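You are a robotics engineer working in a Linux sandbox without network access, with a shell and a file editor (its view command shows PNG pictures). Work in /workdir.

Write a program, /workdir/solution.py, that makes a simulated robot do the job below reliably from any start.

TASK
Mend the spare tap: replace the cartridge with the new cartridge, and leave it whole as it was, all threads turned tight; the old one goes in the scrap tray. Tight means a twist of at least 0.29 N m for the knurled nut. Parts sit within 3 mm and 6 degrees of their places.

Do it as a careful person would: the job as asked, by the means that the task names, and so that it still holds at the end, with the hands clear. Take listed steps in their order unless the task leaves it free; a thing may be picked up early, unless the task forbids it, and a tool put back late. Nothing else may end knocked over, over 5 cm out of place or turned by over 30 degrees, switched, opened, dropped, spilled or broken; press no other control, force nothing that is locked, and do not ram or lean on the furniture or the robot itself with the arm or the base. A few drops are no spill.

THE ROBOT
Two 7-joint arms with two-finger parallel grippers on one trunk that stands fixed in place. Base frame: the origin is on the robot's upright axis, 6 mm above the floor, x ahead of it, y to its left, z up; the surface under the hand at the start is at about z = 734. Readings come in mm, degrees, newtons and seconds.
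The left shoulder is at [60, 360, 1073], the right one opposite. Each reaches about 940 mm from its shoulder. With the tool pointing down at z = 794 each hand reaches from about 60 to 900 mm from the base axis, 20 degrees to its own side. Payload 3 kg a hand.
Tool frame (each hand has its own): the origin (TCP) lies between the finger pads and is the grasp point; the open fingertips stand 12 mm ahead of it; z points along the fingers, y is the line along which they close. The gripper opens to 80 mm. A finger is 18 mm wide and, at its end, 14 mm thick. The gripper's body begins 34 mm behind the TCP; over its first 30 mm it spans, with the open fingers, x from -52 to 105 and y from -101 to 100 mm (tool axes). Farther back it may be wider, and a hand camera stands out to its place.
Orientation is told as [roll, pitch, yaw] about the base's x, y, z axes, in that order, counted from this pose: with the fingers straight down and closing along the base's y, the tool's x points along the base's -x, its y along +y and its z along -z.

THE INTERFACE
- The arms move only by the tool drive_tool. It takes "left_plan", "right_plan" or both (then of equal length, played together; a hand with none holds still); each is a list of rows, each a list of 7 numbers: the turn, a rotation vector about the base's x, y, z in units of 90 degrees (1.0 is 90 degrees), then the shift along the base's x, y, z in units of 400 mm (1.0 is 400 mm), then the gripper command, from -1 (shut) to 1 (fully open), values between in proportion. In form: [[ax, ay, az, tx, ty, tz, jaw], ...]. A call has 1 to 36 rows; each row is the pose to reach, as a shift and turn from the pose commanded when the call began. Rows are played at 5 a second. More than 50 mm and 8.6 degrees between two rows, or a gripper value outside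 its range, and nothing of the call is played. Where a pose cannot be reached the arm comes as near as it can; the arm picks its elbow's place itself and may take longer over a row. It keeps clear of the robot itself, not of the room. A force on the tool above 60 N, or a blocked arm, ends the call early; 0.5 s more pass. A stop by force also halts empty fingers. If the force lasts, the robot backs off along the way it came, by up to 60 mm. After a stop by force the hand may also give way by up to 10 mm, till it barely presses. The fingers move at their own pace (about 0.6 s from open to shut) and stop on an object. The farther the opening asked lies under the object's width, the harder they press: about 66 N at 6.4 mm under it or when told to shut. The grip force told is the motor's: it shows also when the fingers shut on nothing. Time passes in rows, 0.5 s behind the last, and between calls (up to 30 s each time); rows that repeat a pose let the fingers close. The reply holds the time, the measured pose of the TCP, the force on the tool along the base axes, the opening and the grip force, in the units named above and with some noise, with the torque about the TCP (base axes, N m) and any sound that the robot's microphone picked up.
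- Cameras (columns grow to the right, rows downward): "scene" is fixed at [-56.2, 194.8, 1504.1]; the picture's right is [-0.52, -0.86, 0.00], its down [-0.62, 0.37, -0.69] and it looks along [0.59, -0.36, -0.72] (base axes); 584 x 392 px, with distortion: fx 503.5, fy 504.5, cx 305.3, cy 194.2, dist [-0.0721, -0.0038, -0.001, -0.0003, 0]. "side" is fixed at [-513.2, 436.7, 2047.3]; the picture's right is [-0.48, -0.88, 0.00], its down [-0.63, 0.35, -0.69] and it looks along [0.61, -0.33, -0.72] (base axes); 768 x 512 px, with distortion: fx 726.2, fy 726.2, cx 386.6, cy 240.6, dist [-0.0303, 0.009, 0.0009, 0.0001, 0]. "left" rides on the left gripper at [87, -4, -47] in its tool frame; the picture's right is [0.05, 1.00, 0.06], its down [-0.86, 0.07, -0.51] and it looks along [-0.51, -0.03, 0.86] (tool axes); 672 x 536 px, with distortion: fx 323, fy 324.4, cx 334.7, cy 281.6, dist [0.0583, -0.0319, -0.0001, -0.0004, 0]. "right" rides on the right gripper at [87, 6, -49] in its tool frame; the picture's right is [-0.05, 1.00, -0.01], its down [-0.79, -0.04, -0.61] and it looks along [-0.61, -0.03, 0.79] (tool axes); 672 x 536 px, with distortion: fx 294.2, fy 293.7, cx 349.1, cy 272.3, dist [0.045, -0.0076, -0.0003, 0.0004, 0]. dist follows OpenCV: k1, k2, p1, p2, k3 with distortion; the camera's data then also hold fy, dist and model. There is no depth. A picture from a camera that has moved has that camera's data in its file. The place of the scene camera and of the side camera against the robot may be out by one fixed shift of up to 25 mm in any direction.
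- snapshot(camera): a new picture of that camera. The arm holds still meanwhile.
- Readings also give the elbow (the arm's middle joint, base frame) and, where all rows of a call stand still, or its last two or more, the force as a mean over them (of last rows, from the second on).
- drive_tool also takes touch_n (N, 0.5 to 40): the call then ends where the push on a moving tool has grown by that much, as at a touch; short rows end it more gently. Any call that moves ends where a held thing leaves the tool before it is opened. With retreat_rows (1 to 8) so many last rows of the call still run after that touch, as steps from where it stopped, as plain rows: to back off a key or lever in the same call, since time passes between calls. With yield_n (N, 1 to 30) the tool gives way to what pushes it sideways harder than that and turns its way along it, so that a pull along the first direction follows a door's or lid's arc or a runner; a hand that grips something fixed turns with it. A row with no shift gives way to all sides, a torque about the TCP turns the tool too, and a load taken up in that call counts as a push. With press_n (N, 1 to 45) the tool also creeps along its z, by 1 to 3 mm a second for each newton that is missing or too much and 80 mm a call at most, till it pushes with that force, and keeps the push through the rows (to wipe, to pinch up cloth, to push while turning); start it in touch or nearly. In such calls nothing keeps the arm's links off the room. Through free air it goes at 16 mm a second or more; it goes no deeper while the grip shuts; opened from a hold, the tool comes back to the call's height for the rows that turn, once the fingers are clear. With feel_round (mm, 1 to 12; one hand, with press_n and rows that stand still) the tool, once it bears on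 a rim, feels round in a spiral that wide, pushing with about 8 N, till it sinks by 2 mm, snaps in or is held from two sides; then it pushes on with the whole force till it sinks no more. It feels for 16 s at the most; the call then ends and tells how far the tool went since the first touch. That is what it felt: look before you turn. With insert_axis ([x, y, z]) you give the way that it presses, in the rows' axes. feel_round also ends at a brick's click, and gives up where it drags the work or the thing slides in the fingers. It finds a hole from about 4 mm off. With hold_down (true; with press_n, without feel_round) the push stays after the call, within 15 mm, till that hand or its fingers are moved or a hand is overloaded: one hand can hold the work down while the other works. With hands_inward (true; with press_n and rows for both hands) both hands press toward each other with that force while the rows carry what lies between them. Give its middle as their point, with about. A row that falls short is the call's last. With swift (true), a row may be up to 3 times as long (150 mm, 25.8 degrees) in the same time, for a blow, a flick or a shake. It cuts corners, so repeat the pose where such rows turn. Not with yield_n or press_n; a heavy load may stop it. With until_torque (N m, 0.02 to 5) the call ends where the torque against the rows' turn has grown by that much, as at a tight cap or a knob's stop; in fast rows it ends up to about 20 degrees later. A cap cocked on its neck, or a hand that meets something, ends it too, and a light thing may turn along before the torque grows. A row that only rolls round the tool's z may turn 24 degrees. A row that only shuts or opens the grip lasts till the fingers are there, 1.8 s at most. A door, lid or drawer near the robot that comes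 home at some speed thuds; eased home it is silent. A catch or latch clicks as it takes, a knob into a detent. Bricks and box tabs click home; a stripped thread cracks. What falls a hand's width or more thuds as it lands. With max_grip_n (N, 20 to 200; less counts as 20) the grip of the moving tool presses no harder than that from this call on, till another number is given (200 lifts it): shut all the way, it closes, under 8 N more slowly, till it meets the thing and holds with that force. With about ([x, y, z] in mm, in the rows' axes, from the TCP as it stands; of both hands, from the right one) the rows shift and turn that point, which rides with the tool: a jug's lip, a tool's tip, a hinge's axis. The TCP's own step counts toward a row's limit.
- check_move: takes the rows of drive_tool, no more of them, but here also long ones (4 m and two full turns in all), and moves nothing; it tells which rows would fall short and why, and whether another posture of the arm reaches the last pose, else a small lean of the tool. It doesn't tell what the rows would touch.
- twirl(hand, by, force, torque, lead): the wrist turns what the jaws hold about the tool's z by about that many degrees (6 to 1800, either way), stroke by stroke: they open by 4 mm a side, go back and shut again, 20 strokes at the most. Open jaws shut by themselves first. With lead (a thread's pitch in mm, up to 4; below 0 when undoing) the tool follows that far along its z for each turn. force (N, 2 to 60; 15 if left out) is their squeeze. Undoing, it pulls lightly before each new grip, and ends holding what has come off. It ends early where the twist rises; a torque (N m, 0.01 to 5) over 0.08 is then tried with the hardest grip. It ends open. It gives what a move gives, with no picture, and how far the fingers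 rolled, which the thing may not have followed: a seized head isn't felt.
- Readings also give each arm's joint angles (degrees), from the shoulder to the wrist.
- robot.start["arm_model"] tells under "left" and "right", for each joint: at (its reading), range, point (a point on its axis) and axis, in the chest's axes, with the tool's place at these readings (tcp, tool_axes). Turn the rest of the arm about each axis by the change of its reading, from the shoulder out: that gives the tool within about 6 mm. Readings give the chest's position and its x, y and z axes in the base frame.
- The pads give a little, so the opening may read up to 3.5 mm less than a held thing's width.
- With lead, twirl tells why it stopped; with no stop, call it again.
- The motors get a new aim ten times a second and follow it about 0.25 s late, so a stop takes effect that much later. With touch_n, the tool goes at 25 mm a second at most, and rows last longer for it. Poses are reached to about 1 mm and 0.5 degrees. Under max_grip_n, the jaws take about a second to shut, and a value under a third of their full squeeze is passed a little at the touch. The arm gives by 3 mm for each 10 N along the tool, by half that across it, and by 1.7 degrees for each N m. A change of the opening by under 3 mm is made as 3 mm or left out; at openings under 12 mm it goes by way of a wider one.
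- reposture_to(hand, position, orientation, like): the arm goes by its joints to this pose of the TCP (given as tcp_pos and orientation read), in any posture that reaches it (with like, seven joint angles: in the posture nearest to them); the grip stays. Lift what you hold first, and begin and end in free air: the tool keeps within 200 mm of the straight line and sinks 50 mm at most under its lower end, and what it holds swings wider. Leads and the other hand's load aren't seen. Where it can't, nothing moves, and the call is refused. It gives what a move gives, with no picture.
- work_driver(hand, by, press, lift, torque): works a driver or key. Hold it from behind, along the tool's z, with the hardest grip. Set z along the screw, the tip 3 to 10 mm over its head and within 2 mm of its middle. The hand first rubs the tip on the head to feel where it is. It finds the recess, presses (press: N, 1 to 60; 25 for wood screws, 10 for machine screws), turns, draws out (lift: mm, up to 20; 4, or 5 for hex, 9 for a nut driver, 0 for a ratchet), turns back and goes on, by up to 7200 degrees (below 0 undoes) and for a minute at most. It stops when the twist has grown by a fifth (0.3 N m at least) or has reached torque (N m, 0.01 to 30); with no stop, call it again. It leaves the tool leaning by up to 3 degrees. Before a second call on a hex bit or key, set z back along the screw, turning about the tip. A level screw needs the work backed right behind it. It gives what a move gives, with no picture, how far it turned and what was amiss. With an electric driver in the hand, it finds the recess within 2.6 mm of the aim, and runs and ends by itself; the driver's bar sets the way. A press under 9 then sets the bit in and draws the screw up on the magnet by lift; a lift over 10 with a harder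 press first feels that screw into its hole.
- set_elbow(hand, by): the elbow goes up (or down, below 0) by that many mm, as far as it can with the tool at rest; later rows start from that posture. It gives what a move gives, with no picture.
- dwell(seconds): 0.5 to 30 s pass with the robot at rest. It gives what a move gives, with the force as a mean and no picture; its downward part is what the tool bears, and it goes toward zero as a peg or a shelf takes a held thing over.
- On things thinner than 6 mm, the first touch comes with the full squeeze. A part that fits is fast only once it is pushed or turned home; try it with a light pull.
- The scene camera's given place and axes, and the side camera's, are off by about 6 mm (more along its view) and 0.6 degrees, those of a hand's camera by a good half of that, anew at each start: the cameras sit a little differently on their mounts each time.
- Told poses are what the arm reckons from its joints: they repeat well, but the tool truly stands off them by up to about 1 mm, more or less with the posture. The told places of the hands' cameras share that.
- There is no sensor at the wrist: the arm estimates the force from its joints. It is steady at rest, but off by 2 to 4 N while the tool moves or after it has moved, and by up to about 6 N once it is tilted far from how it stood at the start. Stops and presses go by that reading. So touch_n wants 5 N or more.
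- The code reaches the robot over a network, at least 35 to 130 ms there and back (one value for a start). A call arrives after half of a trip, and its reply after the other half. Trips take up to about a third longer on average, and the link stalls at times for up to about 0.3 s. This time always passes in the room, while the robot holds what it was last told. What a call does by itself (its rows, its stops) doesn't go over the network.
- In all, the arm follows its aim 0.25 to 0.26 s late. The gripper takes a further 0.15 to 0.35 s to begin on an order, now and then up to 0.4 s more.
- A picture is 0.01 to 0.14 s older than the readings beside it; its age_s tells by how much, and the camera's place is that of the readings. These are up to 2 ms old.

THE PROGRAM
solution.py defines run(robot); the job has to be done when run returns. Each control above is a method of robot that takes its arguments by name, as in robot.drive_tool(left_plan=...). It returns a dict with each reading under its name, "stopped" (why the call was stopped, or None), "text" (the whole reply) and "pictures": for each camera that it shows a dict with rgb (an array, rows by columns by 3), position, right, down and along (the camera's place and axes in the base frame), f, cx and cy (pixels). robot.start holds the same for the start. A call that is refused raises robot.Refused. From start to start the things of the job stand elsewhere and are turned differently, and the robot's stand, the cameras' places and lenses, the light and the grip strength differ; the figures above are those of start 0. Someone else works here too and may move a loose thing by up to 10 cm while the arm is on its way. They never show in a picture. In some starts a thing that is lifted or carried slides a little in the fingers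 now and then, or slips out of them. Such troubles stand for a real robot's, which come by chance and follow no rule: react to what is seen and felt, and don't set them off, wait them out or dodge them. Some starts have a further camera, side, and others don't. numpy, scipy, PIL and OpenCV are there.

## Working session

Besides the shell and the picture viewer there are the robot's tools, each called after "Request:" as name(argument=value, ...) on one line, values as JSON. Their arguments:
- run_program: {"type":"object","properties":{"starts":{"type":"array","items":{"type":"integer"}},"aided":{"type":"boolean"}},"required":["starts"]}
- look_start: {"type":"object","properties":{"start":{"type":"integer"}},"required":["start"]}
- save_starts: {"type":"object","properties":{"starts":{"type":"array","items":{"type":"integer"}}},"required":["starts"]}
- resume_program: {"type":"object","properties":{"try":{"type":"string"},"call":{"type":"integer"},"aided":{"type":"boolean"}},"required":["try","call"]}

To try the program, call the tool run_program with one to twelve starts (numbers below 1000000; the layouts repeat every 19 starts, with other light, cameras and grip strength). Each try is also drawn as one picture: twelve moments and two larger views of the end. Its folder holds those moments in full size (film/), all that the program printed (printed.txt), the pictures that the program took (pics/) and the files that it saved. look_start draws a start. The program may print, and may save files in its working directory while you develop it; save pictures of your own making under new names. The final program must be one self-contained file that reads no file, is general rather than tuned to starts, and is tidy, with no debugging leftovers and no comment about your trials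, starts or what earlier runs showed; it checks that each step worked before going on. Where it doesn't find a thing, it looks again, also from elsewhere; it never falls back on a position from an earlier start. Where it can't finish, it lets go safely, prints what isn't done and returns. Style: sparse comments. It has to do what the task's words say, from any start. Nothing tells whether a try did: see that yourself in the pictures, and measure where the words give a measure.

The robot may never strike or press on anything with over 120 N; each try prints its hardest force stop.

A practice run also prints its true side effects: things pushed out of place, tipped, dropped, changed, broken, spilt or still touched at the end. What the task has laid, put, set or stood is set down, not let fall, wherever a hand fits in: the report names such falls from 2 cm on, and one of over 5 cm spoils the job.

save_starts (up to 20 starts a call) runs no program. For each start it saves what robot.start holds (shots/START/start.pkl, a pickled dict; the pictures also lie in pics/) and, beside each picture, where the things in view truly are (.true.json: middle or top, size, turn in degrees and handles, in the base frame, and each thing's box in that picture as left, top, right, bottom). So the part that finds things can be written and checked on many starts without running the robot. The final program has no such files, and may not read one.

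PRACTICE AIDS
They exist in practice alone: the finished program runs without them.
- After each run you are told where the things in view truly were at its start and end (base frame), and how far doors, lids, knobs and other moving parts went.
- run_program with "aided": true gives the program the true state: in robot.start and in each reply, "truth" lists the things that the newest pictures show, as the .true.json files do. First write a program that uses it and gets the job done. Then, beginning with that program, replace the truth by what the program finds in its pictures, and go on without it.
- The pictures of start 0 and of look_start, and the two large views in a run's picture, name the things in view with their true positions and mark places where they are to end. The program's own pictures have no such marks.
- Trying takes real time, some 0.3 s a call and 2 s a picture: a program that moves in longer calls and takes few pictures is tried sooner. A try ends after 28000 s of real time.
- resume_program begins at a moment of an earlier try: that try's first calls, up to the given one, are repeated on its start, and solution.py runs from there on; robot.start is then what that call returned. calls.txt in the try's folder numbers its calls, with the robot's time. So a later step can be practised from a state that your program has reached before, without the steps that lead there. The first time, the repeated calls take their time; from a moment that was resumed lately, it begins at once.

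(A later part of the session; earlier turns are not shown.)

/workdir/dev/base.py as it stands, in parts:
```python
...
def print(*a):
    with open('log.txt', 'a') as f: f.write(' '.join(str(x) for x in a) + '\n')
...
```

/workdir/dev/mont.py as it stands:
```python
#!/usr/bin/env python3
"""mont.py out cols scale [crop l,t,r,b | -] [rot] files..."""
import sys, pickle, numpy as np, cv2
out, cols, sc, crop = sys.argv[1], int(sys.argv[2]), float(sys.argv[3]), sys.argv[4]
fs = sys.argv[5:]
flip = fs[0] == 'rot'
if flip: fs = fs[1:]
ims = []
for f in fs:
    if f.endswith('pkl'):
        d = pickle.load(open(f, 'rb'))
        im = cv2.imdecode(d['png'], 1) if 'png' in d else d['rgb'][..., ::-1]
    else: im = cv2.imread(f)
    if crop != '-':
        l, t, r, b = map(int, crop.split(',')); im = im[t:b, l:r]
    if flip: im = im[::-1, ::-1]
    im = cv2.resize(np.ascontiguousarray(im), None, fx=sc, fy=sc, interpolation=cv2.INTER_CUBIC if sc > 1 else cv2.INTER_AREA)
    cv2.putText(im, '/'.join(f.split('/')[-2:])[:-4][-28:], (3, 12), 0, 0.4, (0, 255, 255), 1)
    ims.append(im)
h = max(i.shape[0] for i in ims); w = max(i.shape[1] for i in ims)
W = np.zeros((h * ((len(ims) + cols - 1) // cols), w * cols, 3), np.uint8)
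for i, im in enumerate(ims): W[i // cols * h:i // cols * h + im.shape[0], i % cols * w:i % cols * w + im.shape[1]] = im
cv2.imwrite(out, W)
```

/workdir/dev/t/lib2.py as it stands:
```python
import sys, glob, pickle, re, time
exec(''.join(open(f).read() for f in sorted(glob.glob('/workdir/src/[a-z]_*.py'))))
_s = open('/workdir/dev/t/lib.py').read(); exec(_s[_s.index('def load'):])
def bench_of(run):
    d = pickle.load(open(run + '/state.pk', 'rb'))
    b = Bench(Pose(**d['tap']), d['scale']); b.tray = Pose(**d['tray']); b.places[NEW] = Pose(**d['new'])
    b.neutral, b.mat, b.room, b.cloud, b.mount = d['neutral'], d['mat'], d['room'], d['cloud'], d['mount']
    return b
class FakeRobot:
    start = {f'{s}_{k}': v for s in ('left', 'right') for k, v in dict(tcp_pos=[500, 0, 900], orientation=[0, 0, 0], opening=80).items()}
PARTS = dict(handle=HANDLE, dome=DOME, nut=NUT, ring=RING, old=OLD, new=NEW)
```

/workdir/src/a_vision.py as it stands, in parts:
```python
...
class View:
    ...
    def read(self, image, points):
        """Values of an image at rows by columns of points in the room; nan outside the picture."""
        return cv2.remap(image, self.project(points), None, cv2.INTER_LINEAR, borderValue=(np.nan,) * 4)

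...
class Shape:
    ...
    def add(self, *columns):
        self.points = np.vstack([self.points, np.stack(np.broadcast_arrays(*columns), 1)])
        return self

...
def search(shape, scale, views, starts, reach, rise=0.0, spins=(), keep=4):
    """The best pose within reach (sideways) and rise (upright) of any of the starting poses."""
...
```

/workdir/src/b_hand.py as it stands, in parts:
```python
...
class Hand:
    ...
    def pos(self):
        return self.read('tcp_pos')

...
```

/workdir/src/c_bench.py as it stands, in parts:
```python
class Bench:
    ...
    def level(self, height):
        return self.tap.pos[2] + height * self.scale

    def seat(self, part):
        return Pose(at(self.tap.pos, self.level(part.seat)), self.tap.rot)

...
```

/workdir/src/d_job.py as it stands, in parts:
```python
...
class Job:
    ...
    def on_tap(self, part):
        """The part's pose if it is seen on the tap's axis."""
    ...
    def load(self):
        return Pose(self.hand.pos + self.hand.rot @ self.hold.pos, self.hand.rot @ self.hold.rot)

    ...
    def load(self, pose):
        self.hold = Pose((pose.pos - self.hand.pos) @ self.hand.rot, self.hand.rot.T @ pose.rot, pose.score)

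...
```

Request:
resume_program(try="020_start23", call=218, aided=true)

```text
start 23: the program ran to its end; ended at 469 s after 27 calls; force stops 0; side effects: mx worn is still touched; picture: runs/022_start23/film.png
truly, at the start (base frame, mm): new cartridge middle [545.0, 134.0, 776.0], turned 140.0 degrees; cover dome middle [484.0, 20.0, 839.0], turned -93.0 degrees; mixer handle middle [452.0, 22.0, 879.0], turned -93.0 degrees; scrap top [502.0, -143.0, 743.0], turned -86.0 degrees; scrap tray middle [502.0, -143.0, 751.0], turned -86.0 degrees; palm brush middle [475.0, -293.0, 776.0], turned -131.0 degrees; pink soap bottle middle [624.0, -304.0, 788.0], turned -88.0 degrees; cream gift box right lid wing middle [605.0, 420.0, 740.0], turned to 0.0 degrees (shut 90.0, open 0.0); cream gift box right back ear middle [523.0, 448.0, 740.0], turned to 0.0 degrees (shut 90.0, open 0.0)
truly, at the end (base frame, mm): new cartridge middle [545.0, 134.0, 776.0], turned 140.0 degrees; thrust ring middle [465.0, 162.0, 743.0], turned -88.0 degrees; knurled nut middle [590.0, 80.0, 756.0], turned -20.0 degrees; cover dome middle [581.0, -19.0, 762.0], turned -74.0 degrees; mixer handle middle [399.0, 137.0, 755.0], turned -161.0 degrees; cartridge middle [485.0, 20.0, 974.0], turned 65.0 degrees; scrap top [502.0, -143.0, 743.0], turned -86.0 degrees; scrap tray middle [502.0, -143.0, 751.0], turned -86.0 degrees; spare tap leaflet middle [810.0, 36.0, 871.0], turned -88.0 degrees; palm brush middle [475.0, -293.0, 776.0], turned -131.0 degrees; pink soap bottle middle [624.0, -304.0, 788.0], turned -88.0 degrees; drip grid middle [417.0, -519.0, 749.0], turned -88.0 degrees
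truly, parts that move: cream gift box right lid wing turns from 90 (shut) to 0 (open) degrees: 0 at the start, 0 to 0 on the way, 0 at the end; cream gift box right back ear turns from 90 (shut) to 0 (open) degrees: 0 at the start, 0 to 0 on the way, 0 at the end
[ 484.   21. 1000.  -85.    0.    0.] [ 46.   4.  -8. 125.   0.  51. -47.] [ 139.  293. 1383.] 405.6
look [ 484.   21. 1000. -205.    0.    0.] [  40.    4.   -1.  125.    0.   51. -167.] [ 140.  295. 1383.] 409.4
look [ 544.  -30.  999. -206.    0.    0.] [  45.   17.   -6.  108.    2.   56. -168.] [ 186.  248. 1352.] 410.9
look [ 544.  -30. 1000.  -86.    0.    0.] [ 56.  18. -19. 107.   7.  56. -51.] [ 176.  234. 1351.] 414.7
look [ 544.  -30. 1000.   34.   -0.    0.] [ 72.  20. -36. 107.  14.  57.  64.] [ 160.  213. 1347.] 418.8
look [558.  65. 999.  43.  -0.   0.] [ 69.  12. -40. 117.  10.  54.  66.] [ 156.  258. 1368.] 420.2
look [ 558.   65. 1000.  -77.    0.    0.] [ 57.  11. -27. 117.   6.  54. -50.] [ 163.  271. 1370.] 424.0
look [ 558.   65. 1000. -197.    0.    0.] [  47.   10.  -17.  117.    4.   53. -169.] [ 168.  280. 1371.] 427.9
look [ 570.   20. 1000. -201.    0.    0.] [  50.   16.  -17.  110.    6.   55. -171.] [ 183.  253. 1356.] 429.1
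look [570.  20. 999. -81.   0.   0.] [ 62.  17. -30. 109.  10.  56. -54.] [ 174.  237. 1353.] 432.9
look [ 570.   20. 1000.   39.    0.    0.] [ 79.  22. -49. 109.  20.  58.  60.] [ 155.  207. 1345.] 436.8
look [ 402.   86. 1000.   34.    0.    0.] [ 87. -19. -48. 144. -18.  51.  87.] [ 118.  416. 1390.] 438.8
look [ 403.   86. 1000.  -85.    0.    0.] [108. -33. -67. 142. -37.  58. -19.] [ 177.  477. 1355.] 442.6
look [ 402.   87. 1000. -205.    0.    0.] [ 120.  -57.  -74.  140.  -57.   75. -125.] [ 255.  540. 1263.] 446.5
look [ 484.   21. 1000. -206.    0.    0.] [ 139.  -54.  -87.  121.  -57.   75. -129.] [ 305.  463. 1262.] 447.9
look [ 484.   21. 1000.  -86.    0.    0.] [140. -29. -96. 123. -34.  59. -23.] [ 236.  401. 1345.] 451.8
look [ 484.   21. 1000.   34.    0.    0.] [ 148.  -13. -107.  124.  -15.   53.   84.] [ 181.  343. 1376.] 455.6
look [ 497.  -98. 1000.   27.    0.    0.] [164. -65. -91. 100. -65.  85. 110.] [ 359.  361. 1205.] 457.4
look [ 498.  -97. 1000.   25.    0.   -0.] [164. -63. -92. 100. -63.  83. 106.] [ 354.  361. 1214.] 458.2
look [ 500.  -97. 1000.   13.    0.   -0.] [164. -61. -94. 100. -62.  82.  94.] [ 351.  359. 1221.] 459.2
look [ 484.   21. 1000.   34.   -0.    0.] [140. -58. -86. 120. -60.  78. 112.] [ 314.  468. 1248.] 461.1
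look [ 484.   20. 1000.  -85.   -0.   -0.] [142. -73. -80. 119. -70.  90.  -3.] [ 345.  479. 1179.] 464.9
look [ 484.   21. 1000. -206.    0.   -0.] [ 144.  -79.  -78.  118.  -75.   96. -122.] [ 355.  477. 1149.] 468.8
calls 27 t 468.8 cpu 0
```

```bash
cd /workdir && head -c 1500 runs/022_start23/printed.txt
```

```text
up [ 484.   20. 1081.   -3.   -0.    0.] [131. -27. -84. 117. -30.  69.  57.] [ 211.  408. 1358.] 395.5
elbow [ 484.   21. 1080.   -3.   -0.    0.] [126. -12. -83. 118. -14.  64.  46.] [ 160.  359. 1384.] 396.8
time: 396.8
left_tcp_pos: [483.6, 20.7, 1080.5]
left_orientation: [0.4, -0.2, -3.2]
left_wrist_force: [0.6, 1.0, -1.1]
left_ft_torque: [0.02, 0.17, -0.12]
left_opening: 8.7
left_grasp_force: 51.2
left
repost [ 483.   21. 1080.   -3.   -0.   -0.] [ 54.  -1. -15. 119.  -0.  62.  36.] [ 120.  315. 1391.] 399.9
time: 399.9
left_tcp_pos: [483.2, 21.0, 1080.2]
left_orientation: [-0.1, -0.1, -3.4]
left_wrist_force: [1.4, 1.0, 1.3]
left_ft_torque: [0.01, 0.27, 0.09]
left_opening: 8.7
left_grasp_force: 51.5
left_
look [ 484.   21. 1000.   34.   -0.    0.] [ 53.   4. -14. 125.   1.  52.  72.] [ 138.  291. 1383.] 401.8
look [ 484.   21. 1000.  -85.    0.    0.] [ 46.   4.  -8. 125.   0.  51. -47.] [ 139.  293. 1383.] 405.6
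look [ 484.   21. 1000. -205.    0.    0.] [  40.    4.   -1.  125.    0.   51. -167.] [ 140.  295. 1383.] 409.4
look [ 544.  -30.  999. -206.    0.    0.] [  45.   17.   -6.  108.    2.   56. -168.] [ 186.  248. 1352.] 410.9
look [ 544.  -30. 1000.  -86.    0.    0.] [ 56.  18. -19. 107.   7.  56. -51.] [ 176.  234. 1351.] 414.7
look [ 544.  -30. 1000.   34.   -0.    0.] [ 72.  20. -36. 107.  14.  57.  64.] [ 160.  213. 1347.] 418.8
look [558.  65. 999.  43.  -0.   0.] [ 69.  12. -40. 117.  10.  54.  66.] [ 156.  258. 1368.] 420.2
look [ 558.   65. 1000.  -77.
```

```bash
cd /workdir && for s in 26 15 20 24; do echo == $s; grep -n -B9 -A3 "no longer there" runs/020_start$s/log.txt | cut -c1-200 | head -30; done
```

```text
== 26
354-  > fit  nut =  
355-  > remove  dome =  
356-286 l find_standing t=516.3 p=[440.7,109.1,933.0] o=[0.2,-0.2,5.2] F=[-0.3,3.3,0.2] Tz=-0.16 w=68.8 g=0
357-287 l find_standing t=517.9 p=[519.0,196.5,932.8] o=[0.0,0.0,6.7] F=[-0.4,0.2,0.6] Tz=-0.03 w=68.8 g=0
358-288 look find_standing
359-  > find_standing  dome <[519.7, 197.3, 743.6] y6.8 s0.00> = <[519.6, 197.6, 743.8] y6.8 s0.46> 
360-  > find  dome = <[519.6, 197.6, 743.8] y6.8 s0.46> 
361-289 l pick t=519.5 p=[518.9,197.2,826.0] o=[0.1,0.0,6.7] F=[-0.3,1.8,0.4] Tz=-0.03 w=73.8 g=0 dome:[576, 220, 767] y6 t0
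362-290 look pick
363:  !! pick  dome Mishap('it was no longer there')
364-291 l recover t=521.6 p=[518.8,197.2,826.2] o=[0.1,0.0,6.7] F=[-0.3,1.9,0.3] Tz=-0.03 w=79.8 g=0
365-292 l recover t=523.0 p=[518.7,197.2,865.8] o=[0.1,0.0,6.8] F=[-0.1,0.2,0.5] Tz=-0.17 w=79.8 g=0
366-  > recover  =  
== 15
260-  > fit  new cartridge =  
261-  > remove  ring =  
262-207 l find_standing t=372.5 p=[468.8,35.4,918.5] o=[0.0,0.0,1.0] F=[-1.2,-1.3,-1.4] Tz=-0.05 w=30.6 g=0
263-208 l find_standing t=374.1 p=[384.4,-93.6,918.6] o=[0.2,0.0,1.7] F=[-0.6,-0.8,0.1] Tz=-0.03 w=30.6 g=0
264-209 look find_standing
265-  > find_standing  ring <[384.0, -94.2, 733.6] y1.5 s0.00> = <[385.7, -94.2, 733.4] y1.5 s0.63> 
266-  > find  ring = <[385.7, -94.2, 733.4] y1.5 s0.63> 
267-210 l pick t=375.9 p=[385.9,-93.4,791.2] o=[0.1,0.1,1.7] F=[-1.2,-2.0,1.8] Tz=0.1 w=54.7 g=0 ring:[401, -130, 736] y7 t0
268-211 look pick ring:[411, -153, 736] y10 t0
269:  !! pick  ring Mishap('it was no longer there')
270-212 l recover t=377.9 p=[386.0,-93.2,791.3] o=[0.1,0.1,1.7] F=[-1.1,-2.0,1.7] Tz=0.09 w=69.7 g=0
271-213 l recover t=379.4 p=[386.7,-93.7,831.8] o=[0.1,0.0,1.7] F=[-1.0,-2.4,0.0] Tz=-0.22 w=69.7 g=0
272-  > recover  =  
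== 20
269-  > fit  new cartridge =  
270-  > remove  ring =  
271-217 l find_standing t=360.1 p=[600.5,1.1,921.1] o=[0.0,-0.1,-1.4] F=[1.1,-2.3,0.7] Tz=-0.12 w=31.0 g=0
272-218 l find_standing t=361.9 p=[525.9,-128.6,921.3] o=[0.1,0.0,-8.0] F=[-1.0,-1.9,-0.4] Tz=-0.05 w=31.0 g=0
273-219 look find_standing
274-  > find_standing  ring <[526.4, -128.8, 732.4] y-8.0 s0.00> = <[526.0, -129.1, 732.4] y-8.0 s0.63> 
275-  > find  ring = <[526.0, -129.1, 732.4] y-8.0 s0.63> 
276-220 l pick t=363.6 p=[526.3,-128.6,790.0] o=[0.0,0.0,-8.0] F=[-1.1,0.2,-0.4] Tz=0.05 w=55.8 g=0 ring:[492, -69, 736] y1 t0
277-221 look pick
278:  !! pick  ring Mishap('it was no longer there')
279-222 l recover t=365.5 p=[526.3,-128.5,789.9] o=[0.0,0.0,-8.0] F=[-1.0,0.1,-0.4] Tz=0.06 w=71.0 g=0
280-223 l recover t=366.8 p=[525.9,-128.1,830.3] o=[0.0,0.0,-8.0] F=[-0.6,-1.0,-1.3] Tz=-0.17 w=71.0 g=0
281-  > recover  =  
== 24
258-  > fit  new cartridge =  
259-  > remove  ring =  
260-207 l find_standing t=354.7 p=[420.4,48.6,920.5] o=[-0.2,-0.7,4.5] F=[0.9,0.5,1.0] Tz=-0.12 w=30.8 g=0
261-208 l find_standing t=357.0 p=[300.7,-63.0,921.0] o=[0.1,-0.7,-58.8] F=[-0.1,0.8,0.9] Tz=0.04 w=30.8 g=0
262-209 look find_standing
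263-  > find_standing  ring <[299.5, -62.7, 735.4] y-58.6 s0.00> = <[300.2, -63.8, 735.1] y-58.6 s0.62> 
264-  > find  ring = <[300.2, -63.8, 735.1] y-58.6 s0.62> 
265-210 l pick t=358.6 p=[301.2,-63.7,793.4] o=[0.1,-0.7,-58.7] F=[-0.3,0.7,2.3] Tz=-0.06 w=54.7 g=0 ring:[293, -143, 738] y-59 t0
266-211 look pick ring:[293, -144, 738] y-59 t0
267:  !! pick  ring Mishap('it was no longer there')
268-212 l recover t=360.3 p=[301.2,-63.7,793.5] o=[0.1,-0.7,-58.7] F=[-0.3,0.8,2.3] Tz=-0.06 w=69.9 g=0 ring:[293, -145, 738] y-59 t0
269-213 l recover t=361.6 p=[301.4,-63.9,833.1] o=[0.1,-0.8,-58.7] F=[-0.2,1.0,0.6] Tz=0.09 w=69.9 g=0
270-  > recover  =  
```

```bash
cd /workdir && R=runs/020_start26; sed -n '366,$p' $R/log.txt | grep -E "^  |heard|stopped|reach" | cut -c1-220 | head -24; ls $R/*overview*.pkl | head -8 | tr '\n' ' '; python3 dev/mont.py my/m.png 3 0.7 - $R/290_pick.pkl $(ls $R/*find_standing.pkl | awk -F/ '$3+0>290' | head -1) $(ls $R/*overview.pkl | sed -n 5,8p)
```

```text
  > recover  =  
  > remove  dome =  
  > find_standing  dome <[519.6, 197.6, 743.8] y6.8 s0.46> = <[537.4, 212.4, 743.8] y6.8 s0.17> 
  > inspect  dome [519.6, 197.6, 767.8] = <[544.0, 180.2, 770.3] y102.1 t90 s0.08> 
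  > changed_spots [   ] [   ] [441.7, 110.0, 767.8] [arr(240, 3) arr(100, 3) arr(100, 3) arr(96, 3)] = arr(4, 3) 
  > inspect  dome [564.7, 125.0, 767.8] = <[596.4, 140.8, 770.3] y175.1 t90 s0.07> 
  > inspect  dome [549.7, 206.0, 767.8] = <[569.3, 223.0, 791.7] y-180.0 t180 s0.21> 
  > inspect  dome [462.7, 8.0, 767.8] = <[480.5, -13.7, 773.8] y178.0 t90 s0.21> 
328 l inspect t=587.8 p=[262.5,188.9,933.2] o=[-0.1,0.1,154.4] F=[-1.1,0.0,1.2] Tz=-0.2 w=79.8 g=0 left hand out of reach, approached as far as the arm can: row 8 (row 8: the arm would meet the robot's body; s
  !! inspect  dome [156.7, 287.0, 767.8] Mishap('the left arm was stopped on its way')
  > recover  =  
  > remove  dome =  
  > find_standing  dome <[519.6, 197.6, 743.8] y6.8 s0.46> = <[537.7, 212.9, 743.8] y6.8 s0.16> 
  > inspect  dome [519.6, 197.6, 767.8] = <[542.9, 181.1, 770.3] y100.3 t90 s0.08> 
  > changed_spots [   ] [   ] [441.7, 110.0, 767.8] [arr(240, 3) arr(100, 3) arr(100, 3) arr(96, 3)] = arr(4, 3) 
  > inspect  dome [564.7, 125.0, 767.8] = <[606.7, 144.4, 770.3] y-167.5 t90 s0.08> 
  > inspect  dome [549.7, 206.0, 767.8] = <[569.3, 223.1, 743.8] y0.0 s0.21> 
  > inspect  dome [462.7, 11.0, 767.8] = <[458.2, -30.2, 773.8] y88.8 t90 s0.21> 
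367 l inspect t=661.7 p=[263.3,191.0,933.3] o=[0.3,-0.1,154.8] F=[-0.9,1.5,0.7] Tz=-0.17 w=79.8 g=0 left hand out of reach, approached as far as the arm can: row 8 (row 8: the arm would meet the robot's body; s
  !! inspect  dome [156.7, 287.0, 767.8] Mishap('the left arm was stopped on its way')
  > recover  =  
  > remove  dome =  
  > find_standing  dome <[519.6, 197.6, 743.8] y6.8 s0.46> = <[543.3, 218.0, 743.8] y6.8 s0.22> 
  > inspect  dome [519.6, 197.6, 767.8] = <[544.5, 180.2, 770.3] y103.3 t90 s0.08> 
runs/020_start26/033_overview.pkl runs/020_start26/035_overview.pkl runs/020_start26/037_overview.pkl runs/020_start26/039_overview.pkl runs/020_start26/303_overview.pkl runs/020_start26/305_overview.pkl runs/020_start26/307_overview.pkl runs/020_start26/309_overview.pkl 
```

View /workdir/my/m.png

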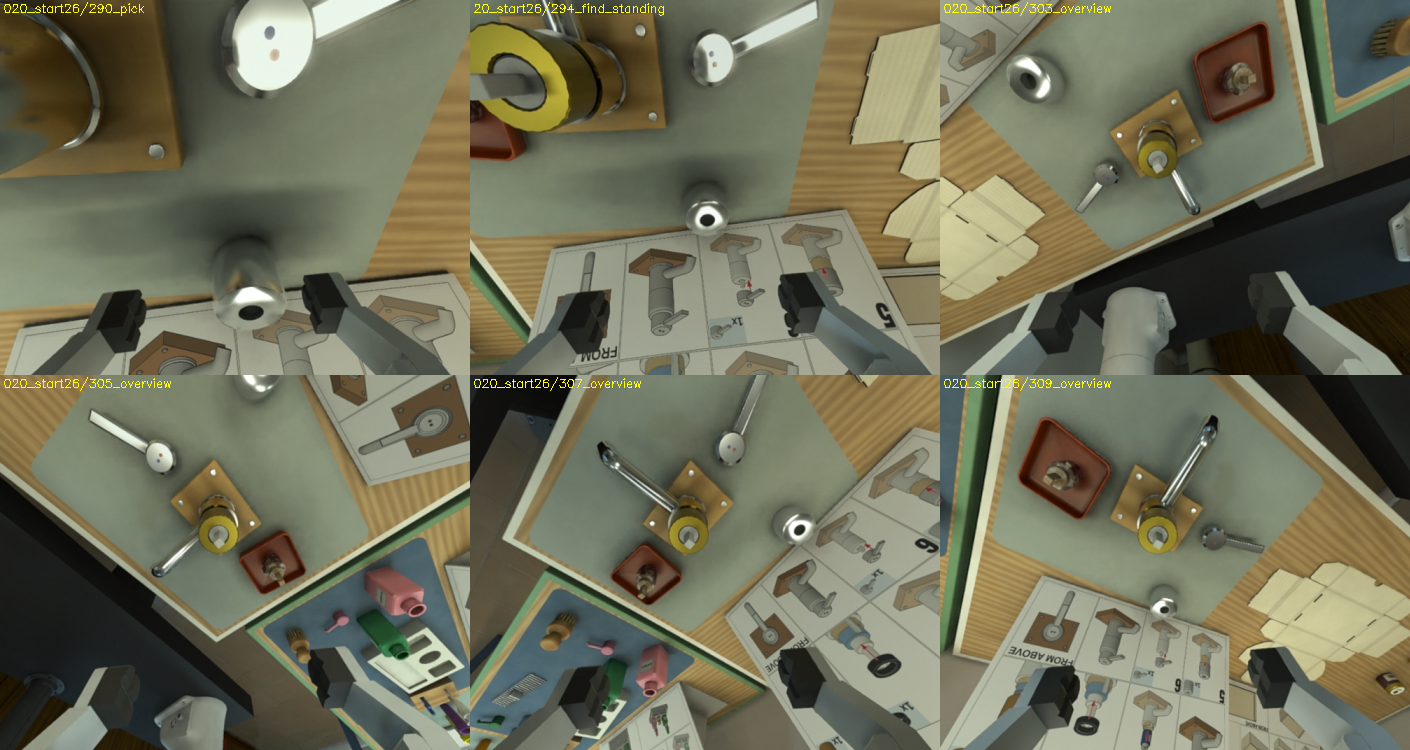

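```bash
cd /workdir && cp -r src dev/old/src3 && ls runs/020_start15 | grep -v pkl; ls runs/*/state.pk | wc -l; cat > dev/t/ontap.py <<'EOF'
exec(open('/workdir/dev/t/lib2.py').read())
from collections import defaultdict
res = defaultdict(list)
seen = set()
for run in sorted(glob.glob('runs/*_start*'), reverse=True):
    if run.split('_')[1] in seen or len(glob.glob(run + '/*on_tap.pkl')) < 5: continue
    try: b = bench_of(run)
    except Exception: continue
    seen.add(run.split('_')[1])
    lines = open(run + '/log.txt').read().split('\n')
    for i, l in enumerate(lines):
        m = re.match(r'(\d+) look on_tap', l)
        if not m: continue
        nxt = next((x for x in lines[i:] if x.startswith('  > on_tap')), None)
        if not nxt: continue
        name = nxt.split()[2]
        v = load(f'{run}/{int(m[1]):03d}_on_tap.pkl', b.mount)
        for k, part in PARTS.items():
            if k == 'new': continue
            st = b.seat(part); st.pos[2] += 10
            p = search(part.shape, b.scale, [v], [st], 0, 14)
            res[name, k].append((p.score, p.pos[2] - b.level(part.seat), run[5:], m[1]))
print(len(seen))
for (name, k), r in sorted(res.items()):
    s = np.array([x[0] for x in r]); true = k == name or (k, name) == ('old', 'new')
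    worst = min(r) if true else max(r)
    print(f'top={name:7s} shape={k:7s} n={len(s)}', 'TRUE ' if true else 'false', np.percentile(s, [0, 10, 50, 90, 100]).round(2), f'dz {worst[1]:.1f}', *worst[2:])
EOF
python3 dev/t/ontap.py
```

```text
calls.txt
film
film.png
log.txt
pics
printed.txt
solution.py
state.pk
14
14
top=dome    shape=dome    n=25 TRUE  [0.31 0.33 0.42 0.49 0.5 ] dz -0.3 020_start24 376
top=dome    shape=handle  n=25 false [-0.02  0.    0.01  0.04  0.05] dz 14.2 018_start14 62
top=dome    shape=nut     n=25 false [0.1  0.12 0.14 0.16 0.18] dz 8.8 020_start22 386
top=dome    shape=old     n=25 false [0.05 0.06 0.07 0.08 0.11] dz -0.1 013_start11 59
top=dome    shape=ring    n=25 false [0.07 0.08 0.12 0.15 0.16] dz 13.7 020_start17 358
top=handle  shape=dome    n=31 false [0.14 0.18 0.24 0.36 0.4 ] dz 0.1 020_start15 61
top=handle  shape=handle  n=31 TRUE  [0.03 0.04 0.4  0.44 0.46] dz -2.4 020_start15 484
top=handle  shape=nut     n=31 false [0.04 0.04 0.07 0.14 0.16] dz 9.0 020_start15 57
top=handle  shape=old     n=31 false [0.02 0.02 0.05 0.08 0.14] dz -0.7 020_start15 59
top=handle  shape=ring    n=31 false [0.02 0.04 0.06 0.12 0.17] dz 17.5 020_start15 482
top=new     shape=dome    n=31 false [0.06 0.08 0.1  0.13 0.15] dz 0.2 020_start17 207
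top=new     shape=handle  n=31 false [0.01 0.01 0.03 0.06 0.07] dz 1.1 013_start11 206
top=new     shape=nut     n=31 false [0.04 0.05 0.09 0.12 0.14] dz -0.7 020_start17 205
top=new     shape=old     n=31 TRUE  [0.05 0.07 0.37 0.43 0.44] dz 16.8 020_start19 202
top=new     shape=ring    n=31 false [0.02 0.06 0.13 0.15 0.15] dz -2.2 020_start17 207
top=nut     shape=dome    n=27 false [0.07 0.08 0.11 0.15 0.17] dz 0.1 018_start14 214
top=nut     shape=handle  n=27 false [0.01 0.02 0.03 0.05 0.07] dz -3.6 013_start11 310
top=nut     shape=nut     n=27 TRUE  [0.38 0.42 0.58 0.63 0.65] dz -0.8 020_start24 348
top=nut     shape=old     n=27 false [0.09 0.13 0.18 0.22 0.23] dz -0.4 020_start22 84
top=nut     shape=ring    n=27 false [0.05 0.07 0.08 0.11 0.14] dz 3.2 020_start24 348
top=old     shape=dome    n=18 false [0.05 0.07 0.11 0.13 0.16] dz -0.1 020_start15 161
top=old     shape=handle  n=18 false [-0.01  0.02  0.04  0.07  0.1 ] dz 14.0 020_start23 169
top=old     shape=nut     n=18 false [0.05 0.06 0.07 0.1  0.1 ] dz -0.9 020_start15 161
top=old     shape=old     n=18 TRUE  [0.21 0.27 0.33 0.36 0.37] dz -0.2 020_start23 165
top=old     shape=ring    n=18 false [0.06 0.07 0.09 0.12 0.38] dz -0.1 018_start14 267
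top=ring    shape=dome    n=27 false [0.08 0.08 0.1  0.14 0.15] dz 1.1 020_start26 133
top=ring    shape=handle  n=27 false [0.01 0.02 0.03 0.05 0.08] dz 6.0 020_start15 273
top=ring    shape=nut     n=27 false [0.06 0.07 0.1  0.12 0.13] dz -2.6 020_start22 279
top=ring    shape=old     n=27 false [0.17 0.25 0.33 0.38 0.4 ] dz -0.5 020_start22 137
top=ring    shape=ring    n=27 TRUE  [0.19 0.31 0.42 0.47 0.51] dz -0.7 020_start15 269
```

```bash
cd /workdir && awk '$1>=258 && $1<=290' runs/020_start15/log.txt | cut -c1-210 | head -40; grep -n "on_tap  ring" runs/020_start15/log.txt; echo; awk '$1>=198 && $1<=209' runs/020_start17/log.txt | cut -c1-210; python3 dev/mont.py my/m.png 3 1.4 200,120,500,400 runs/020_start15/269_on_tap.pkl runs/020_start15/273_on_tap.pkl runs/020_start23/165_on_tap.pkl
```

```text
258 look measure_hold
259 l put_on t=452.6 p=[470.5,35.0,863.5] o=[0.3,0.0,0.8] F=[0.4,-2.2,-0.4] Tz=0.02 w=33.0 g=27 ring:[470, 35, 853] y-1 t1
260 l put_on t=453.4 p=[471.5,34.6,863.4] o=[0.3,0.0,0.8] F=[-0.2,-1.7,0.0] Tz=0.03 w=33.0 g=28 ring:[471, 34, 853] y-1 t1
261 l put_on t=454.7 p=[471.6,34.2,860.9] o=[0.3,0.0,0.8] F=[0.2,-1.2,1.7] Tz=0.0 w=33.0 g=28 stopped in row 3 (left hand): TOUCH ring:[471, 34, 851] y-1 t1
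262 look measure_hold
263 l put_on t=456.0 p=[471.6,34.4,864.3] o=[-0.1,0.2,0.8] F=[0.4,-2.3,-0.1] Tz=0.05 w=33.0 g=28 ring:[471, 34, 854] y-1 t1
264 l put_on t=456.8 p=[468.6,34.5,863.8] o=[-0.1,0.2,0.9] F=[1.0,-2.5,1.0] Tz=0.1 w=33.0 g=27 ring:[468, 34, 854] y-1 t1
265 l put_on t=458.9 p=[469.5,35.1,849.7] o=[-0.1,0.2,0.9] F=[1.0,-1.3,-0.2] Tz=0.07 w=33.0 g=27 stopped in row 7 (left hand): TOUCH new:[467, 34, 836] y1 t1 ring:[469, 35, 840] y-1 t1
266 l release t=460.6 p=[468.7,35.5,849.9] o=[-0.1,0.2,0.8] F=[1.0,-1.0,-0.2] Tz=0.01 w=54.7 g=0 ring:[468, 35, 840] y-1 t1
267 l release t=462.2 p=[468.5,35.6,894.4] o=[0.2,-0.1,0.9] F=[-0.5,-1.1,-0.8] Tz=-0.05 w=54.7 g=0
268 l on_tap t=463.2 p=[467.8,34.5,897.9] o=[0.2,-0.1,0.3] F=[0.0,-1.4,-1.4] Tz=-0.08 w=54.7 g=0
269 look on_tap
270 l on_tap t=464.2 p=[468.0,34.4,918.5] o=[0.2,-0.2,0.3] F=[-1.1,-0.9,-1.2] Tz=-0.08 w=54.7 g=0
271 l on_tap t=466.2 p=[467.4,34.6,918.5] o=[0.2,-0.2,-49.7] F=[-1.2,-0.4,0.6] Tz=-0.01 w=54.7 g=0
272 l on_tap t=467.2 p=[467.8,34.6,897.4] o=[0.2,-0.2,-49.5] F=[-1.0,-1.7,0.0] Tz=0.06 w=54.7 g=0
273 look on_tap
274 l find_standing t=468.2 p=[467.9,34.2,918.7] o=[0.2,-0.2,-49.5] F=[-1.1,-1.9,-0.9] Tz=0.01 w=54.7 g=0
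275 l find_standing t=471.5 p=[582.0,-13.0,918.3] o=[-0.1,-0.1,-138.3] F=[1.5,-1.5,0.1] Tz=0.0 w=54.7 g=0
276 look find_standing
277 l pick t=472.7 p=[583.4,-12.1,918.1] o=[-0.1,-0.1,-153.3] F=[0.2,-1.4,-0.1] Tz=0.04 w=68.0 g=0
278 l pick t=474.1 p=[582.9,-11.6,808.7] o=[-0.2,-0.1,-153.1] F=[-1.4,-0.9,-0.7] Tz=0.0 w=68.0 g=0
279 look pick
280 l grasp t=475.3 p=[582.8,-11.7,808.9] o=[-0.1,-0.1,-153.1] F=[-1.4,-0.9,-0.7] Tz=0.0 w=68.0 g=0
281 l grasp t=476.4 p=[584.4,-12.7,808.9] o=[-0.2,-0.1,-153.1] F=[-1.4,-0.7,-0.7] Tz=-0.04 w=68.0 g=0
282 l grasp t=477.4 p=[583.6,-11.4,808.2] o=[0.2,0.2,-153.1] F=[-1.2,-1.7,-0.4] Tz=0.0 w=68.0 g=0
283 l grasp t=479.8 p=[584.5,-12.8,764.2] o=[0.2,0.2,-152.5] F=[-0.9,-2.0,0.9] Tz=0.1 w=68.0 g=0
284 l clamp t=481.9 p=[584.1,-12.6,763.3] o=[0.1,-0.3,-152.5] F=[0.2,-2.1,1.1] Tz=0.06 w=45.6 g=35 nut:[582, -14, 750] y-89 t0
285 l pick t=483.1 p=[584.2,-12.4,793.3] o=[0.1,-0.3,-152.5] F=[-0.5,-2.4,-1.1] Tz=-0.06 w=45.6 g=36 nut:[582, -13, 780] y-89 t0
286 l put_on t=484.7 p=[584.4,-11.9,917.4] o=[0.1,-0.3,-152.5] F=[-0.4,-1.8,-1.4] Tz=-0.03 w=45.6 g=36 nut:[582, -13, 904] y-89 t0
287 l put_on t=489.6 p=[483.0,29.0,918.2] o=[0.1,0.0,11.2] F=[-1.7,-2.4,0.5] Tz=0.09 w=45.2 g=35 nut:[485, 29, 904] y79 t0
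288 l put_on t=491.1 p=[468.9,35.3,917.6] o=[0.1,0.0,34.6] F=[-1.2,-1.6,-0.6] Tz=-0.03 w=45.2 g=34 nut:[470, 36, 903] y102 t0
289 look measure_hold nut:[470, 35, 904] y102 t0
290 l put_on t=492.5 p=[467.4,34.5,910.7] o=[0.1,0.0,34.5] F=[-1.0,-0.2,-1.5] Tz=0.09 w=45.2 g=34 nut:[469, 35, 897] y102 t0
170:  > on_tap  ring = <[468.4, 34.5, 836.4] y0.7 s0.41> dz 0.1
346:  > on_tap  ring = <[468.4, 34.5, 835.0] y0.7 s0.33> dz -1.4

198 l put_on t=339.8 p=[575.5,-38.4,914.1] o=[0.0,-0.1,-2.1] F=[-1.8,-1.6,1.5] Tz=0.18 w=9.4 g=44 new:[574, -39, 884] y-2 t0
199 l put_on t=340.7 p=[575.5,-38.6,915.1] o=[0.0,-0.1,-2.6] F=[-1.4,-2.0,-0.5] Tz=0.18 w=9.4 g=45 new:[574, -39, 885] y-3 t0
200 l put_on t=341.4 p=[575.3,-37.1,914.5] o=[0.1,0.4,-2.2] F=[-1.9,-0.4,0.4] Tz=0.2 w=9.4 g=45 new:[574, -38, 885] y-2 t1
201 l put_on t=345.2 p=[575.2,-38.2,884.5] o=[0.0,0.2,-2.3] F=[-2.4,0.8,1.9] Tz=0.14 w=9.4 g=45 stopped in row 14 (left hand): TOUCH new:[574, -39, 855] y-2 t0
202 l release t=346.7 p=[576.2,-37.8,884.4] o=[0.0,0.2,-2.3] F=[-1.4,-1.6,0.0] Tz=0.15 w=31.4 g=0 new:[574, -39, 855] y-2 t1
203 l release t=348.3 p=[575.7,-37.1,929.0] o=[0.0,0.2,-2.3] F=[-1.1,-1.6,-1.7] Tz=0.05 w=31.4 g=0
204 l on_tap t=349.2 p=[576.4,-37.6,931.7] o=[0.1,0.2,-1.5] F=[-1.8,-0.4,-0.8] Tz=0.08 w=31.4 g=0
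205 look on_tap
206 l on_tap t=350.3 p=[576.4,-37.6,931.7] o=[0.1,0.2,-1.5] F=[-1.8,-0.3,-0.9] Tz=0.04 w=31.4 g=0
207 look on_tap
208 l find_standing t=351.1 p=[576.2,-37.3,941.1] o=[0.0,0.2,-1.5] F=[-1.4,0.1,-0.9] Tz=0.02 w=31.4 g=0
209 l find_standing t=352.9 p=[501.4,-166.7,940.7] o=[0.1,0.2,-41.0] F=[0.0,-0.2,-0.5] Tz=0.26 w=31.4 g=0
```

View /workdir/my/m.png

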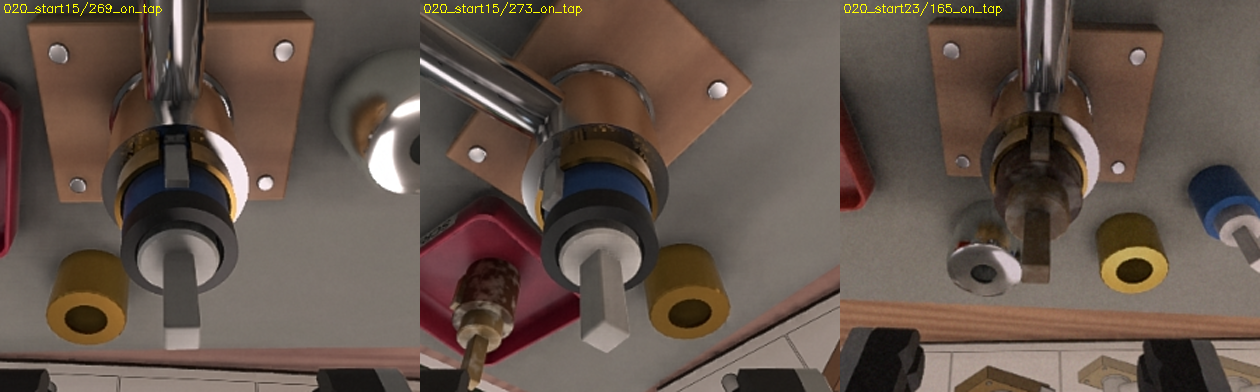

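```bash
cd /workdir && sed -i 's/            res\[name, k\].append((p.score,/            p.score = refine(part.shape, b.scale, [v], p).score\n            res[name, k].append((p.score,/' dev/t/ontap.py && python3 dev/t/ontap.py | awk '{print}' | grep -E "TRUE|top=nut +shape=dome|top=ring +shape=nut|top=(new|old) +shape=ring|top=dome +shape=handle"
```

```text
top=dome    shape=dome    n=25 TRUE  [0.37 0.38 0.44 0.5  0.51] dz -0.3 020_start24 376
top=dome    shape=handle  n=25 false [-0.01  0.01  0.02  0.05  0.08] dz 14.2 018_start14 62
top=handle  shape=handle  n=31 TRUE  [0.04 0.05 0.41 0.45 0.49] dz -1.7 020_start15 61
top=new     shape=old     n=31 TRUE  [0.06 0.08 0.39 0.43 0.45] dz 16.8 020_start19 202
top=new     shape=ring    n=31 false [0.02 0.06 0.14 0.16 0.16] dz -0.3 020_start26 203
top=nut     shape=dome    n=27 false [0.08 0.08 0.12 0.15 0.19] dz 0.1 018_start14 214
top=nut     shape=nut     n=27 TRUE  [0.45 0.49 0.6  0.64 0.66] dz -0.8 020_start24 348
top=old     shape=old     n=18 TRUE  [0.29 0.3  0.34 0.37 0.38] dz -0.7 020_start23 169
top=old     shape=ring    n=18 false [0.06 0.07 0.1  0.12 0.4 ] dz -0.1 018_start14 267
top=ring    shape=nut     n=27 false [0.06 0.08 0.11 0.12 0.14] dz -2.6 020_start22 279
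top=ring    shape=ring    n=27 TRUE  [0.37 0.39 0.47 0.51 0.54] dz -0.3 020_start23 144
```

```bash
cd /workdir && grep -E "^  |heard" runs/020_start15/log.txt | sed -n '6,200p' | grep -v -E "remove|recover|park  =" | cut -c1-200 | awk 'NR<14 || /handle|!!|heard|shift/' | head -64
```

```text
  > on_tap  handle = <[468.4, 34.5, 858.8] y0.7 s0.37> dz 0.5
47 l take_off t=98.0 p=[468.2,34.8,903.8] o=[0.0,0.1,0.9] F=[-0.4,-1.0,-1.7] Tz=-0.09 w=39.4 g=36 heard: pop handle:[436, 34, 901] y1 t0
  > measure_hold  =  handle<[-1.1, 0.1, -17.4] y0.2 s0.37>
  > take_off  handle <[468.4, 34.5, 858.8] y0.7 s0.37> =  
52 l park t=103.8 p=[447.5,138.1,829.9] o=[-0.3,0.3,-70.7] F=[0.3,-1.4,-0.2] Tz=-0.06 w=23.8 g=0 heard: thud stopped in row 4 (left hand): the held thing left the tool handle:[370, 184, 750] y94 t168
  !! park  Mishap('it slipped out of the fingers')
  > on_tap  handle =  
  > changed_spots [   ] [   ] [468.4, 34.5, 746.4] [arr(304, 3) arr(100, 3) arr(96, 3)] = arr(4, 3) 
  > inspect  handle [357.4, 139.5, 746.4] = <[354.3, 151.5, 759.6] y92.1 t176 s0.39> 
  > hunt  handle = <[354.3, 151.5, 759.6] y92.1 t176 s0.39> 
  > find  handle = <[354.3, 151.5, 759.6] y92.1 t176 s0.39> 
  > on_tap  dome = <[468.4, 34.5, 810.6] y0.7 s0.38> dz -0.1
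83 l take_off t=168.3 p=[468.2,34.6,874.6] o=[0.1,-0.1,0.7] F=[-1.1,-0.3,-0.6] Tz=0.0 w=51.3 g=36 heard: pop dome:[467, 35, 861] y1 t0
  !! pick  ring Mishap('it was no longer there')
357 l put_on t=625.2 p=[467.3,34.6,847.1] o=[0.1,0.1,0.8] F=[-5.2,2.1,-1.4] Tz=0.09 w=51.3 g=36 heard: snap stopped in row 26 (left hand): TOUCH dome:[468, 34, 833] y1 t0
  > inspect  handle [354.3, 152.3, 747.0] = <[354.4, 151.6, 759.6] y92.1 t176 s0.38> 
  > find  handle = <[354.4, 151.6, 759.6] y92.1 t176 s0.38> 
  !! park  [52.00 16.00] Mishap('the left arm was stopped on its way')
  > measure_hold  =  handle<[3.2, 0.6, -5.5] y-107.0 t150 s0.42>
  > inspect  handle [403.9, 192.5, 751.9] = <[387.1, 193.5, 753.6] y-155.0 t90 s0.33> 
  > find  handle = <[387.1, 193.5, 753.6] y-155.0 t90 s0.33> 
  > measure_hold  =  handle<[-5.3, -0.2, 0.1] y-178.5 t90 s0.33>
  > shift  handle =  
  > inspect  handle [393.5, 176.2, 756.5] = <[381.2, 170.6, 753.6] y-150.0 t90 s0.32> 
  > inspect  handle [531.4, 97.5, 746.4] = <[498.3, 81.7, 753.6] y168.8 t90 s0.21> 
  > inspect  handle [378.4, 211.5, 746.4] = <[390.5, 230.4, 759.6] y89.6 t176 s0.26> 
  > inspect  handle [390.4, 163.5, 746.4] = <[381.4, 169.6, 753.6] y-150.0 t90 s0.31> 
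  > inspect  handle [489.4, -58.5, 746.4] = <[482.1, -47.6, 757.0] y-6.4 t90 s0.24> 
  > hunt  handle = <[381.4, 169.6, 753.6] y-150.0 t90 s0.31> 
  > find  handle = <[381.2, 170.6, 753.6] y-150.0 t90 s0.32> 
474 l park t=917.1 p=[398.8,176.3,913.8] o=[-6.7,-19.7,-147.4] F=[-1.5,-2.5,-0.1] Tz=-0.04 w=0.0 g=27 heard: thud stopped in row 6 (left hand): the held thing left the tool handle:[504, 346, 750] y58 
  !! park  [52.00 0.00] Mishap('it slipped out of the fingers')
  > on_tap  handle =  
  > inspect  handle [528.4, 97.5, 746.4] = <[510.5, 73.4, 753.6] y-82.2 t90 s0.22> 
  > inspect  handle [477.4, 346.5, 746.4] = <[504.9, 363.8, 753.6] y60.0 t90 s0.24> 
  > inspect  handle [531.4, 325.5, 746.4] = <[542.8, 340.7, 753.6] y56.3 t90 s0.29> 
  > inspect  handle [489.4, -58.5, 746.4] = <[481.6, -47.6, 757.0] y-5.6 t90 s0.24> 
  > hunt  handle = <[542.8, 340.7, 753.6] y56.3 t90 s0.29> 
  > find  handle = <[542.8, 340.7, 753.6] y56.3 t90 s0.29> 
  > inspect  handle [535.8, 330.2, 753.6] = <[540.1, 342.7, 756.3] y63.9 t91 s0.37> 
  > find  handle = <[540.1, 342.7, 756.3] y63.9 t91 s0.37> 
  > measure_hold  =  handle<[2.9, -0.1, -9.8] y-53.4 t70 s0.49>
  > shift  handle =  
  > find_standing  handle <[351.5, 176.8, 739.2] y-44.9 t18 s0.00> = <[350.4, 182.6, 733.4] y-34.3 s0.55> 
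  > find  handle = <[350.4, 182.6, 733.4] y-34.3 s0.55> 
  > pick  handle =  
  > measure_hold  =  handle<[-0.0, -0.0, -17.2] y-0.1 s0.00>
  > measure_hold  =  handle<[-0.0, -0.0, -17.2] y-0.1 s0.00>
  > measure_hold  =  handle<[-0.0, -0.0, -17.2] y-0.1 s0.00>
  > measure_hold  =  handle<[-0.0, -0.0, -17.2] y-0.1 s0.00>
584 l press t=1158.2 p=[468.2,34.5,895.2] o=[-0.1,-0.2,0.4] F=[-10.5,6.8,36.3] Tz=0.1 w=0.0 g=25 heard: snap handle:[436, 34, 874] y0 t0
  > press  handle =  
  > on_tap  handle = <[468.4, 34.5, 858.3] y0.7 s0.37> dz 0.0
  > fit  handle =  
```

```bash
cd /workdir && R=runs/020_start15; awk '$1>=552 && $1<=580' $R/log.txt | cut -c1-200; python3 dev/mont.py my/m.png 3 0.7 - $(ls $R/*_pick.pkl | tail -1) $(ls $R/*measure_hold.pkl | tail -4 | sed -n '1p;4p')
```

```text
552 l grasp t=1116.8 p=[349.5,182.6,796.0] o=[-0.1,0.1,-34.2] F=[-1.2,-1.7,-1.2] Tz=-0.15 w=60.9 g=0
553 l grasp t=1119.2 p=[349.7,182.6,750.5] o=[-0.1,0.1,-34.2] F=[-0.5,0.3,0.0] Tz=0.02 w=60.9 g=0
554 l clamp t=1121.2 p=[349.7,182.6,750.6] o=[-0.1,0.1,-34.2] F=[0.2,0.3,-0.2] Tz=0.01 w=39.4 g=36
555 l pick t=1122.5 p=[349.2,182.7,781.0] o=[-0.1,0.1,-34.2] F=[0.2,-2.4,-1.5] Tz=-0.06 w=39.4 g=36 handle:[323, 200, 779] y-34 t0
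556 l put_on t=1124.1 p=[348.7,182.8,904.6] o=[-0.1,0.2,-34.2] F=[0.0,-2.8,-2.6] Tz=-0.08 w=39.4 g=36 handle:[322, 200, 902] y-34 t0
557 l put_on t=1126.7 p=[467.7,34.7,905.2] o=[-0.1,-0.1,0.9] F=[0.9,0.0,-1.9] Tz=0.06 w=39.4 g=36 handle:[436, 34, 899] y1 t5
558 look measure_hold handle:[437, 34, 899] y1 t5
559 l put_on t=1128.1 p=[468.0,34.5,897.2] o=[-0.1,-0.1,0.8] F=[-0.7,-1.3,-1.5] Tz=-0.02 w=39.4 g=36 handle:[437, 34, 891] y1 t5
560 l put_on t=1129.0 p=[468.0,34.3,897.0] o=[-0.1,-0.1,0.8] F=[-0.8,-1.3,-1.5] Tz=-0.02 w=39.4 g=36
561 l put_on t=1130.7 p=[467.8,34.0,891.1] o=[-0.1,-0.1,0.8] F=[-1.5,-1.9,-1.5] Tz=-0.08 w=39.4 g=36 stopped in row 5 (left hand): TOUCH new:[467, 34, 836] y1 t1 handle:[436, 34, 885] y1 t5
562 look measure_hold
563 l put_on t=1131.9 p=[467.8,34.3,893.2] o=[0.2,0.4,0.8] F=[-1.0,-1.4,-2.8] Tz=-0.14 w=39.4 g=36 handle:[436, 34, 887] y1 t4
564 l put_on t=1132.7 p=[470.1,34.9,893.4] o=[0.2,0.3,3.2] F=[-1.1,-1.7,-2.3] Tz=-0.02 w=39.4 g=36 handle:[439, 33, 888] y3 t4
565 l put_on t=1134.0 p=[470.3,34.6,893.0] o=[0.2,0.3,3.2] F=[0.6,-1.5,-0.9] Tz=-0.04 w=39.4 g=35 stopped in row 3 (left hand): TOUCH new:[467, 34, 836] y1 t0 handle:[439, 33, 887] y3 t4
566 look measure_hold
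567 l put_on t=1135.2 p=[469.7,34.5,896.2] o=[-0.1,-0.1,3.2] F=[0.9,-2.1,-0.8] Tz=-0.08 w=39.4 g=36 handle:[439, 33, 890] y3 t5
568 l put_on t=1136.1 p=[466.9,34.2,896.9] o=[-0.1,-0.2,-1.4] F=[1.0,-3.0,-1.4] Tz=-0.01 w=39.4 g=36 handle:[435, 35, 891] y-1 t5
569 l put_on t=1138.1 p=[466.9,34.3,884.3] o=[-0.1,-0.1,-1.4] F=[-0.5,-1.7,-1.8] Tz=-0.07 w=39.4 g=37 stopped in row 7 (left hand): TOUCH new:[467, 34, 836] y0 t1 handle:[436, 35, 878] y-1 t5
570 look measure_hold
571 l put_on t=1139.3 p=[466.9,34.2,887.4] o=[-0.1,-0.1,-1.4] F=[-1.5,-3.3,-1.3] Tz=-0.08 w=39.4 g=35 handle:[435, 35, 881] y-1 t5
572 l put_on t=1140.1 p=[467.8,35.1,887.1] o=[-0.1,0.0,0.4] F=[-3.7,-4.1,-1.6] Tz=0.01 w=39.4 g=36 new:[467, 35, 836] y0 t1 handle:[436, 35, 882] y0 t3
573 l put_on t=1141.7 p=[466.8,34.9,879.4] o=[-0.2,0.0,0.3] F=[-4.1,-4.0,-0.9] Tz=0.07 w=39.4 g=36 stopped in row 5 (left hand): TOUCH new:[467, 34, 836] y0 t0 handle:[435, 35, 874] y0 t3
574 l release t=1143.8 p=[468.4,36.0,879.4] o=[0.3,-0.2,0.4] F=[-1.2,-1.2,-0.6] Tz=0.04 w=61.5 g=0 handle:[436, 34, 875] y0 t0
575 l release t=1145.4 p=[467.8,35.6,924.0] o=[0.3,-0.2,0.4] F=[0.4,-1.9,-0.9] Tz=0.0 w=61.5 g=0
576 l press t=1146.9 p=[470.0,35.4,923.9] o=[0.3,-0.2,0.4] F=[-0.5,-2.2,-1.4] Tz=0.04 w=0.0 g=25
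577 l press t=1148.0 p=[468.5,34.3,925.0] o=[-0.1,0.0,0.4] F=[0.0,-1.8,-2.6] Tz=0.08 w=0.0 g=25
578 l press t=1149.6 p=[468.4,34.2,925.0] o=[-0.1,0.0,0.4] F=[0.0,-1.8,-2.6] Tz=0.09 w=0.0 g=25
579 l press t=1151.0 p=[468.3,33.9,905.5] o=[-0.1,0.1,0.4] F=[0.4,-0.4,1.1] Tz=0.07 w=0.0 g=26
580 l press t=1153.2 p=[468.8,34.1,896.5] o=[-0.1,0.0,0.4] F=[-2.8,0.2,10.0] Tz=0.11 w=0.0 g=25
```

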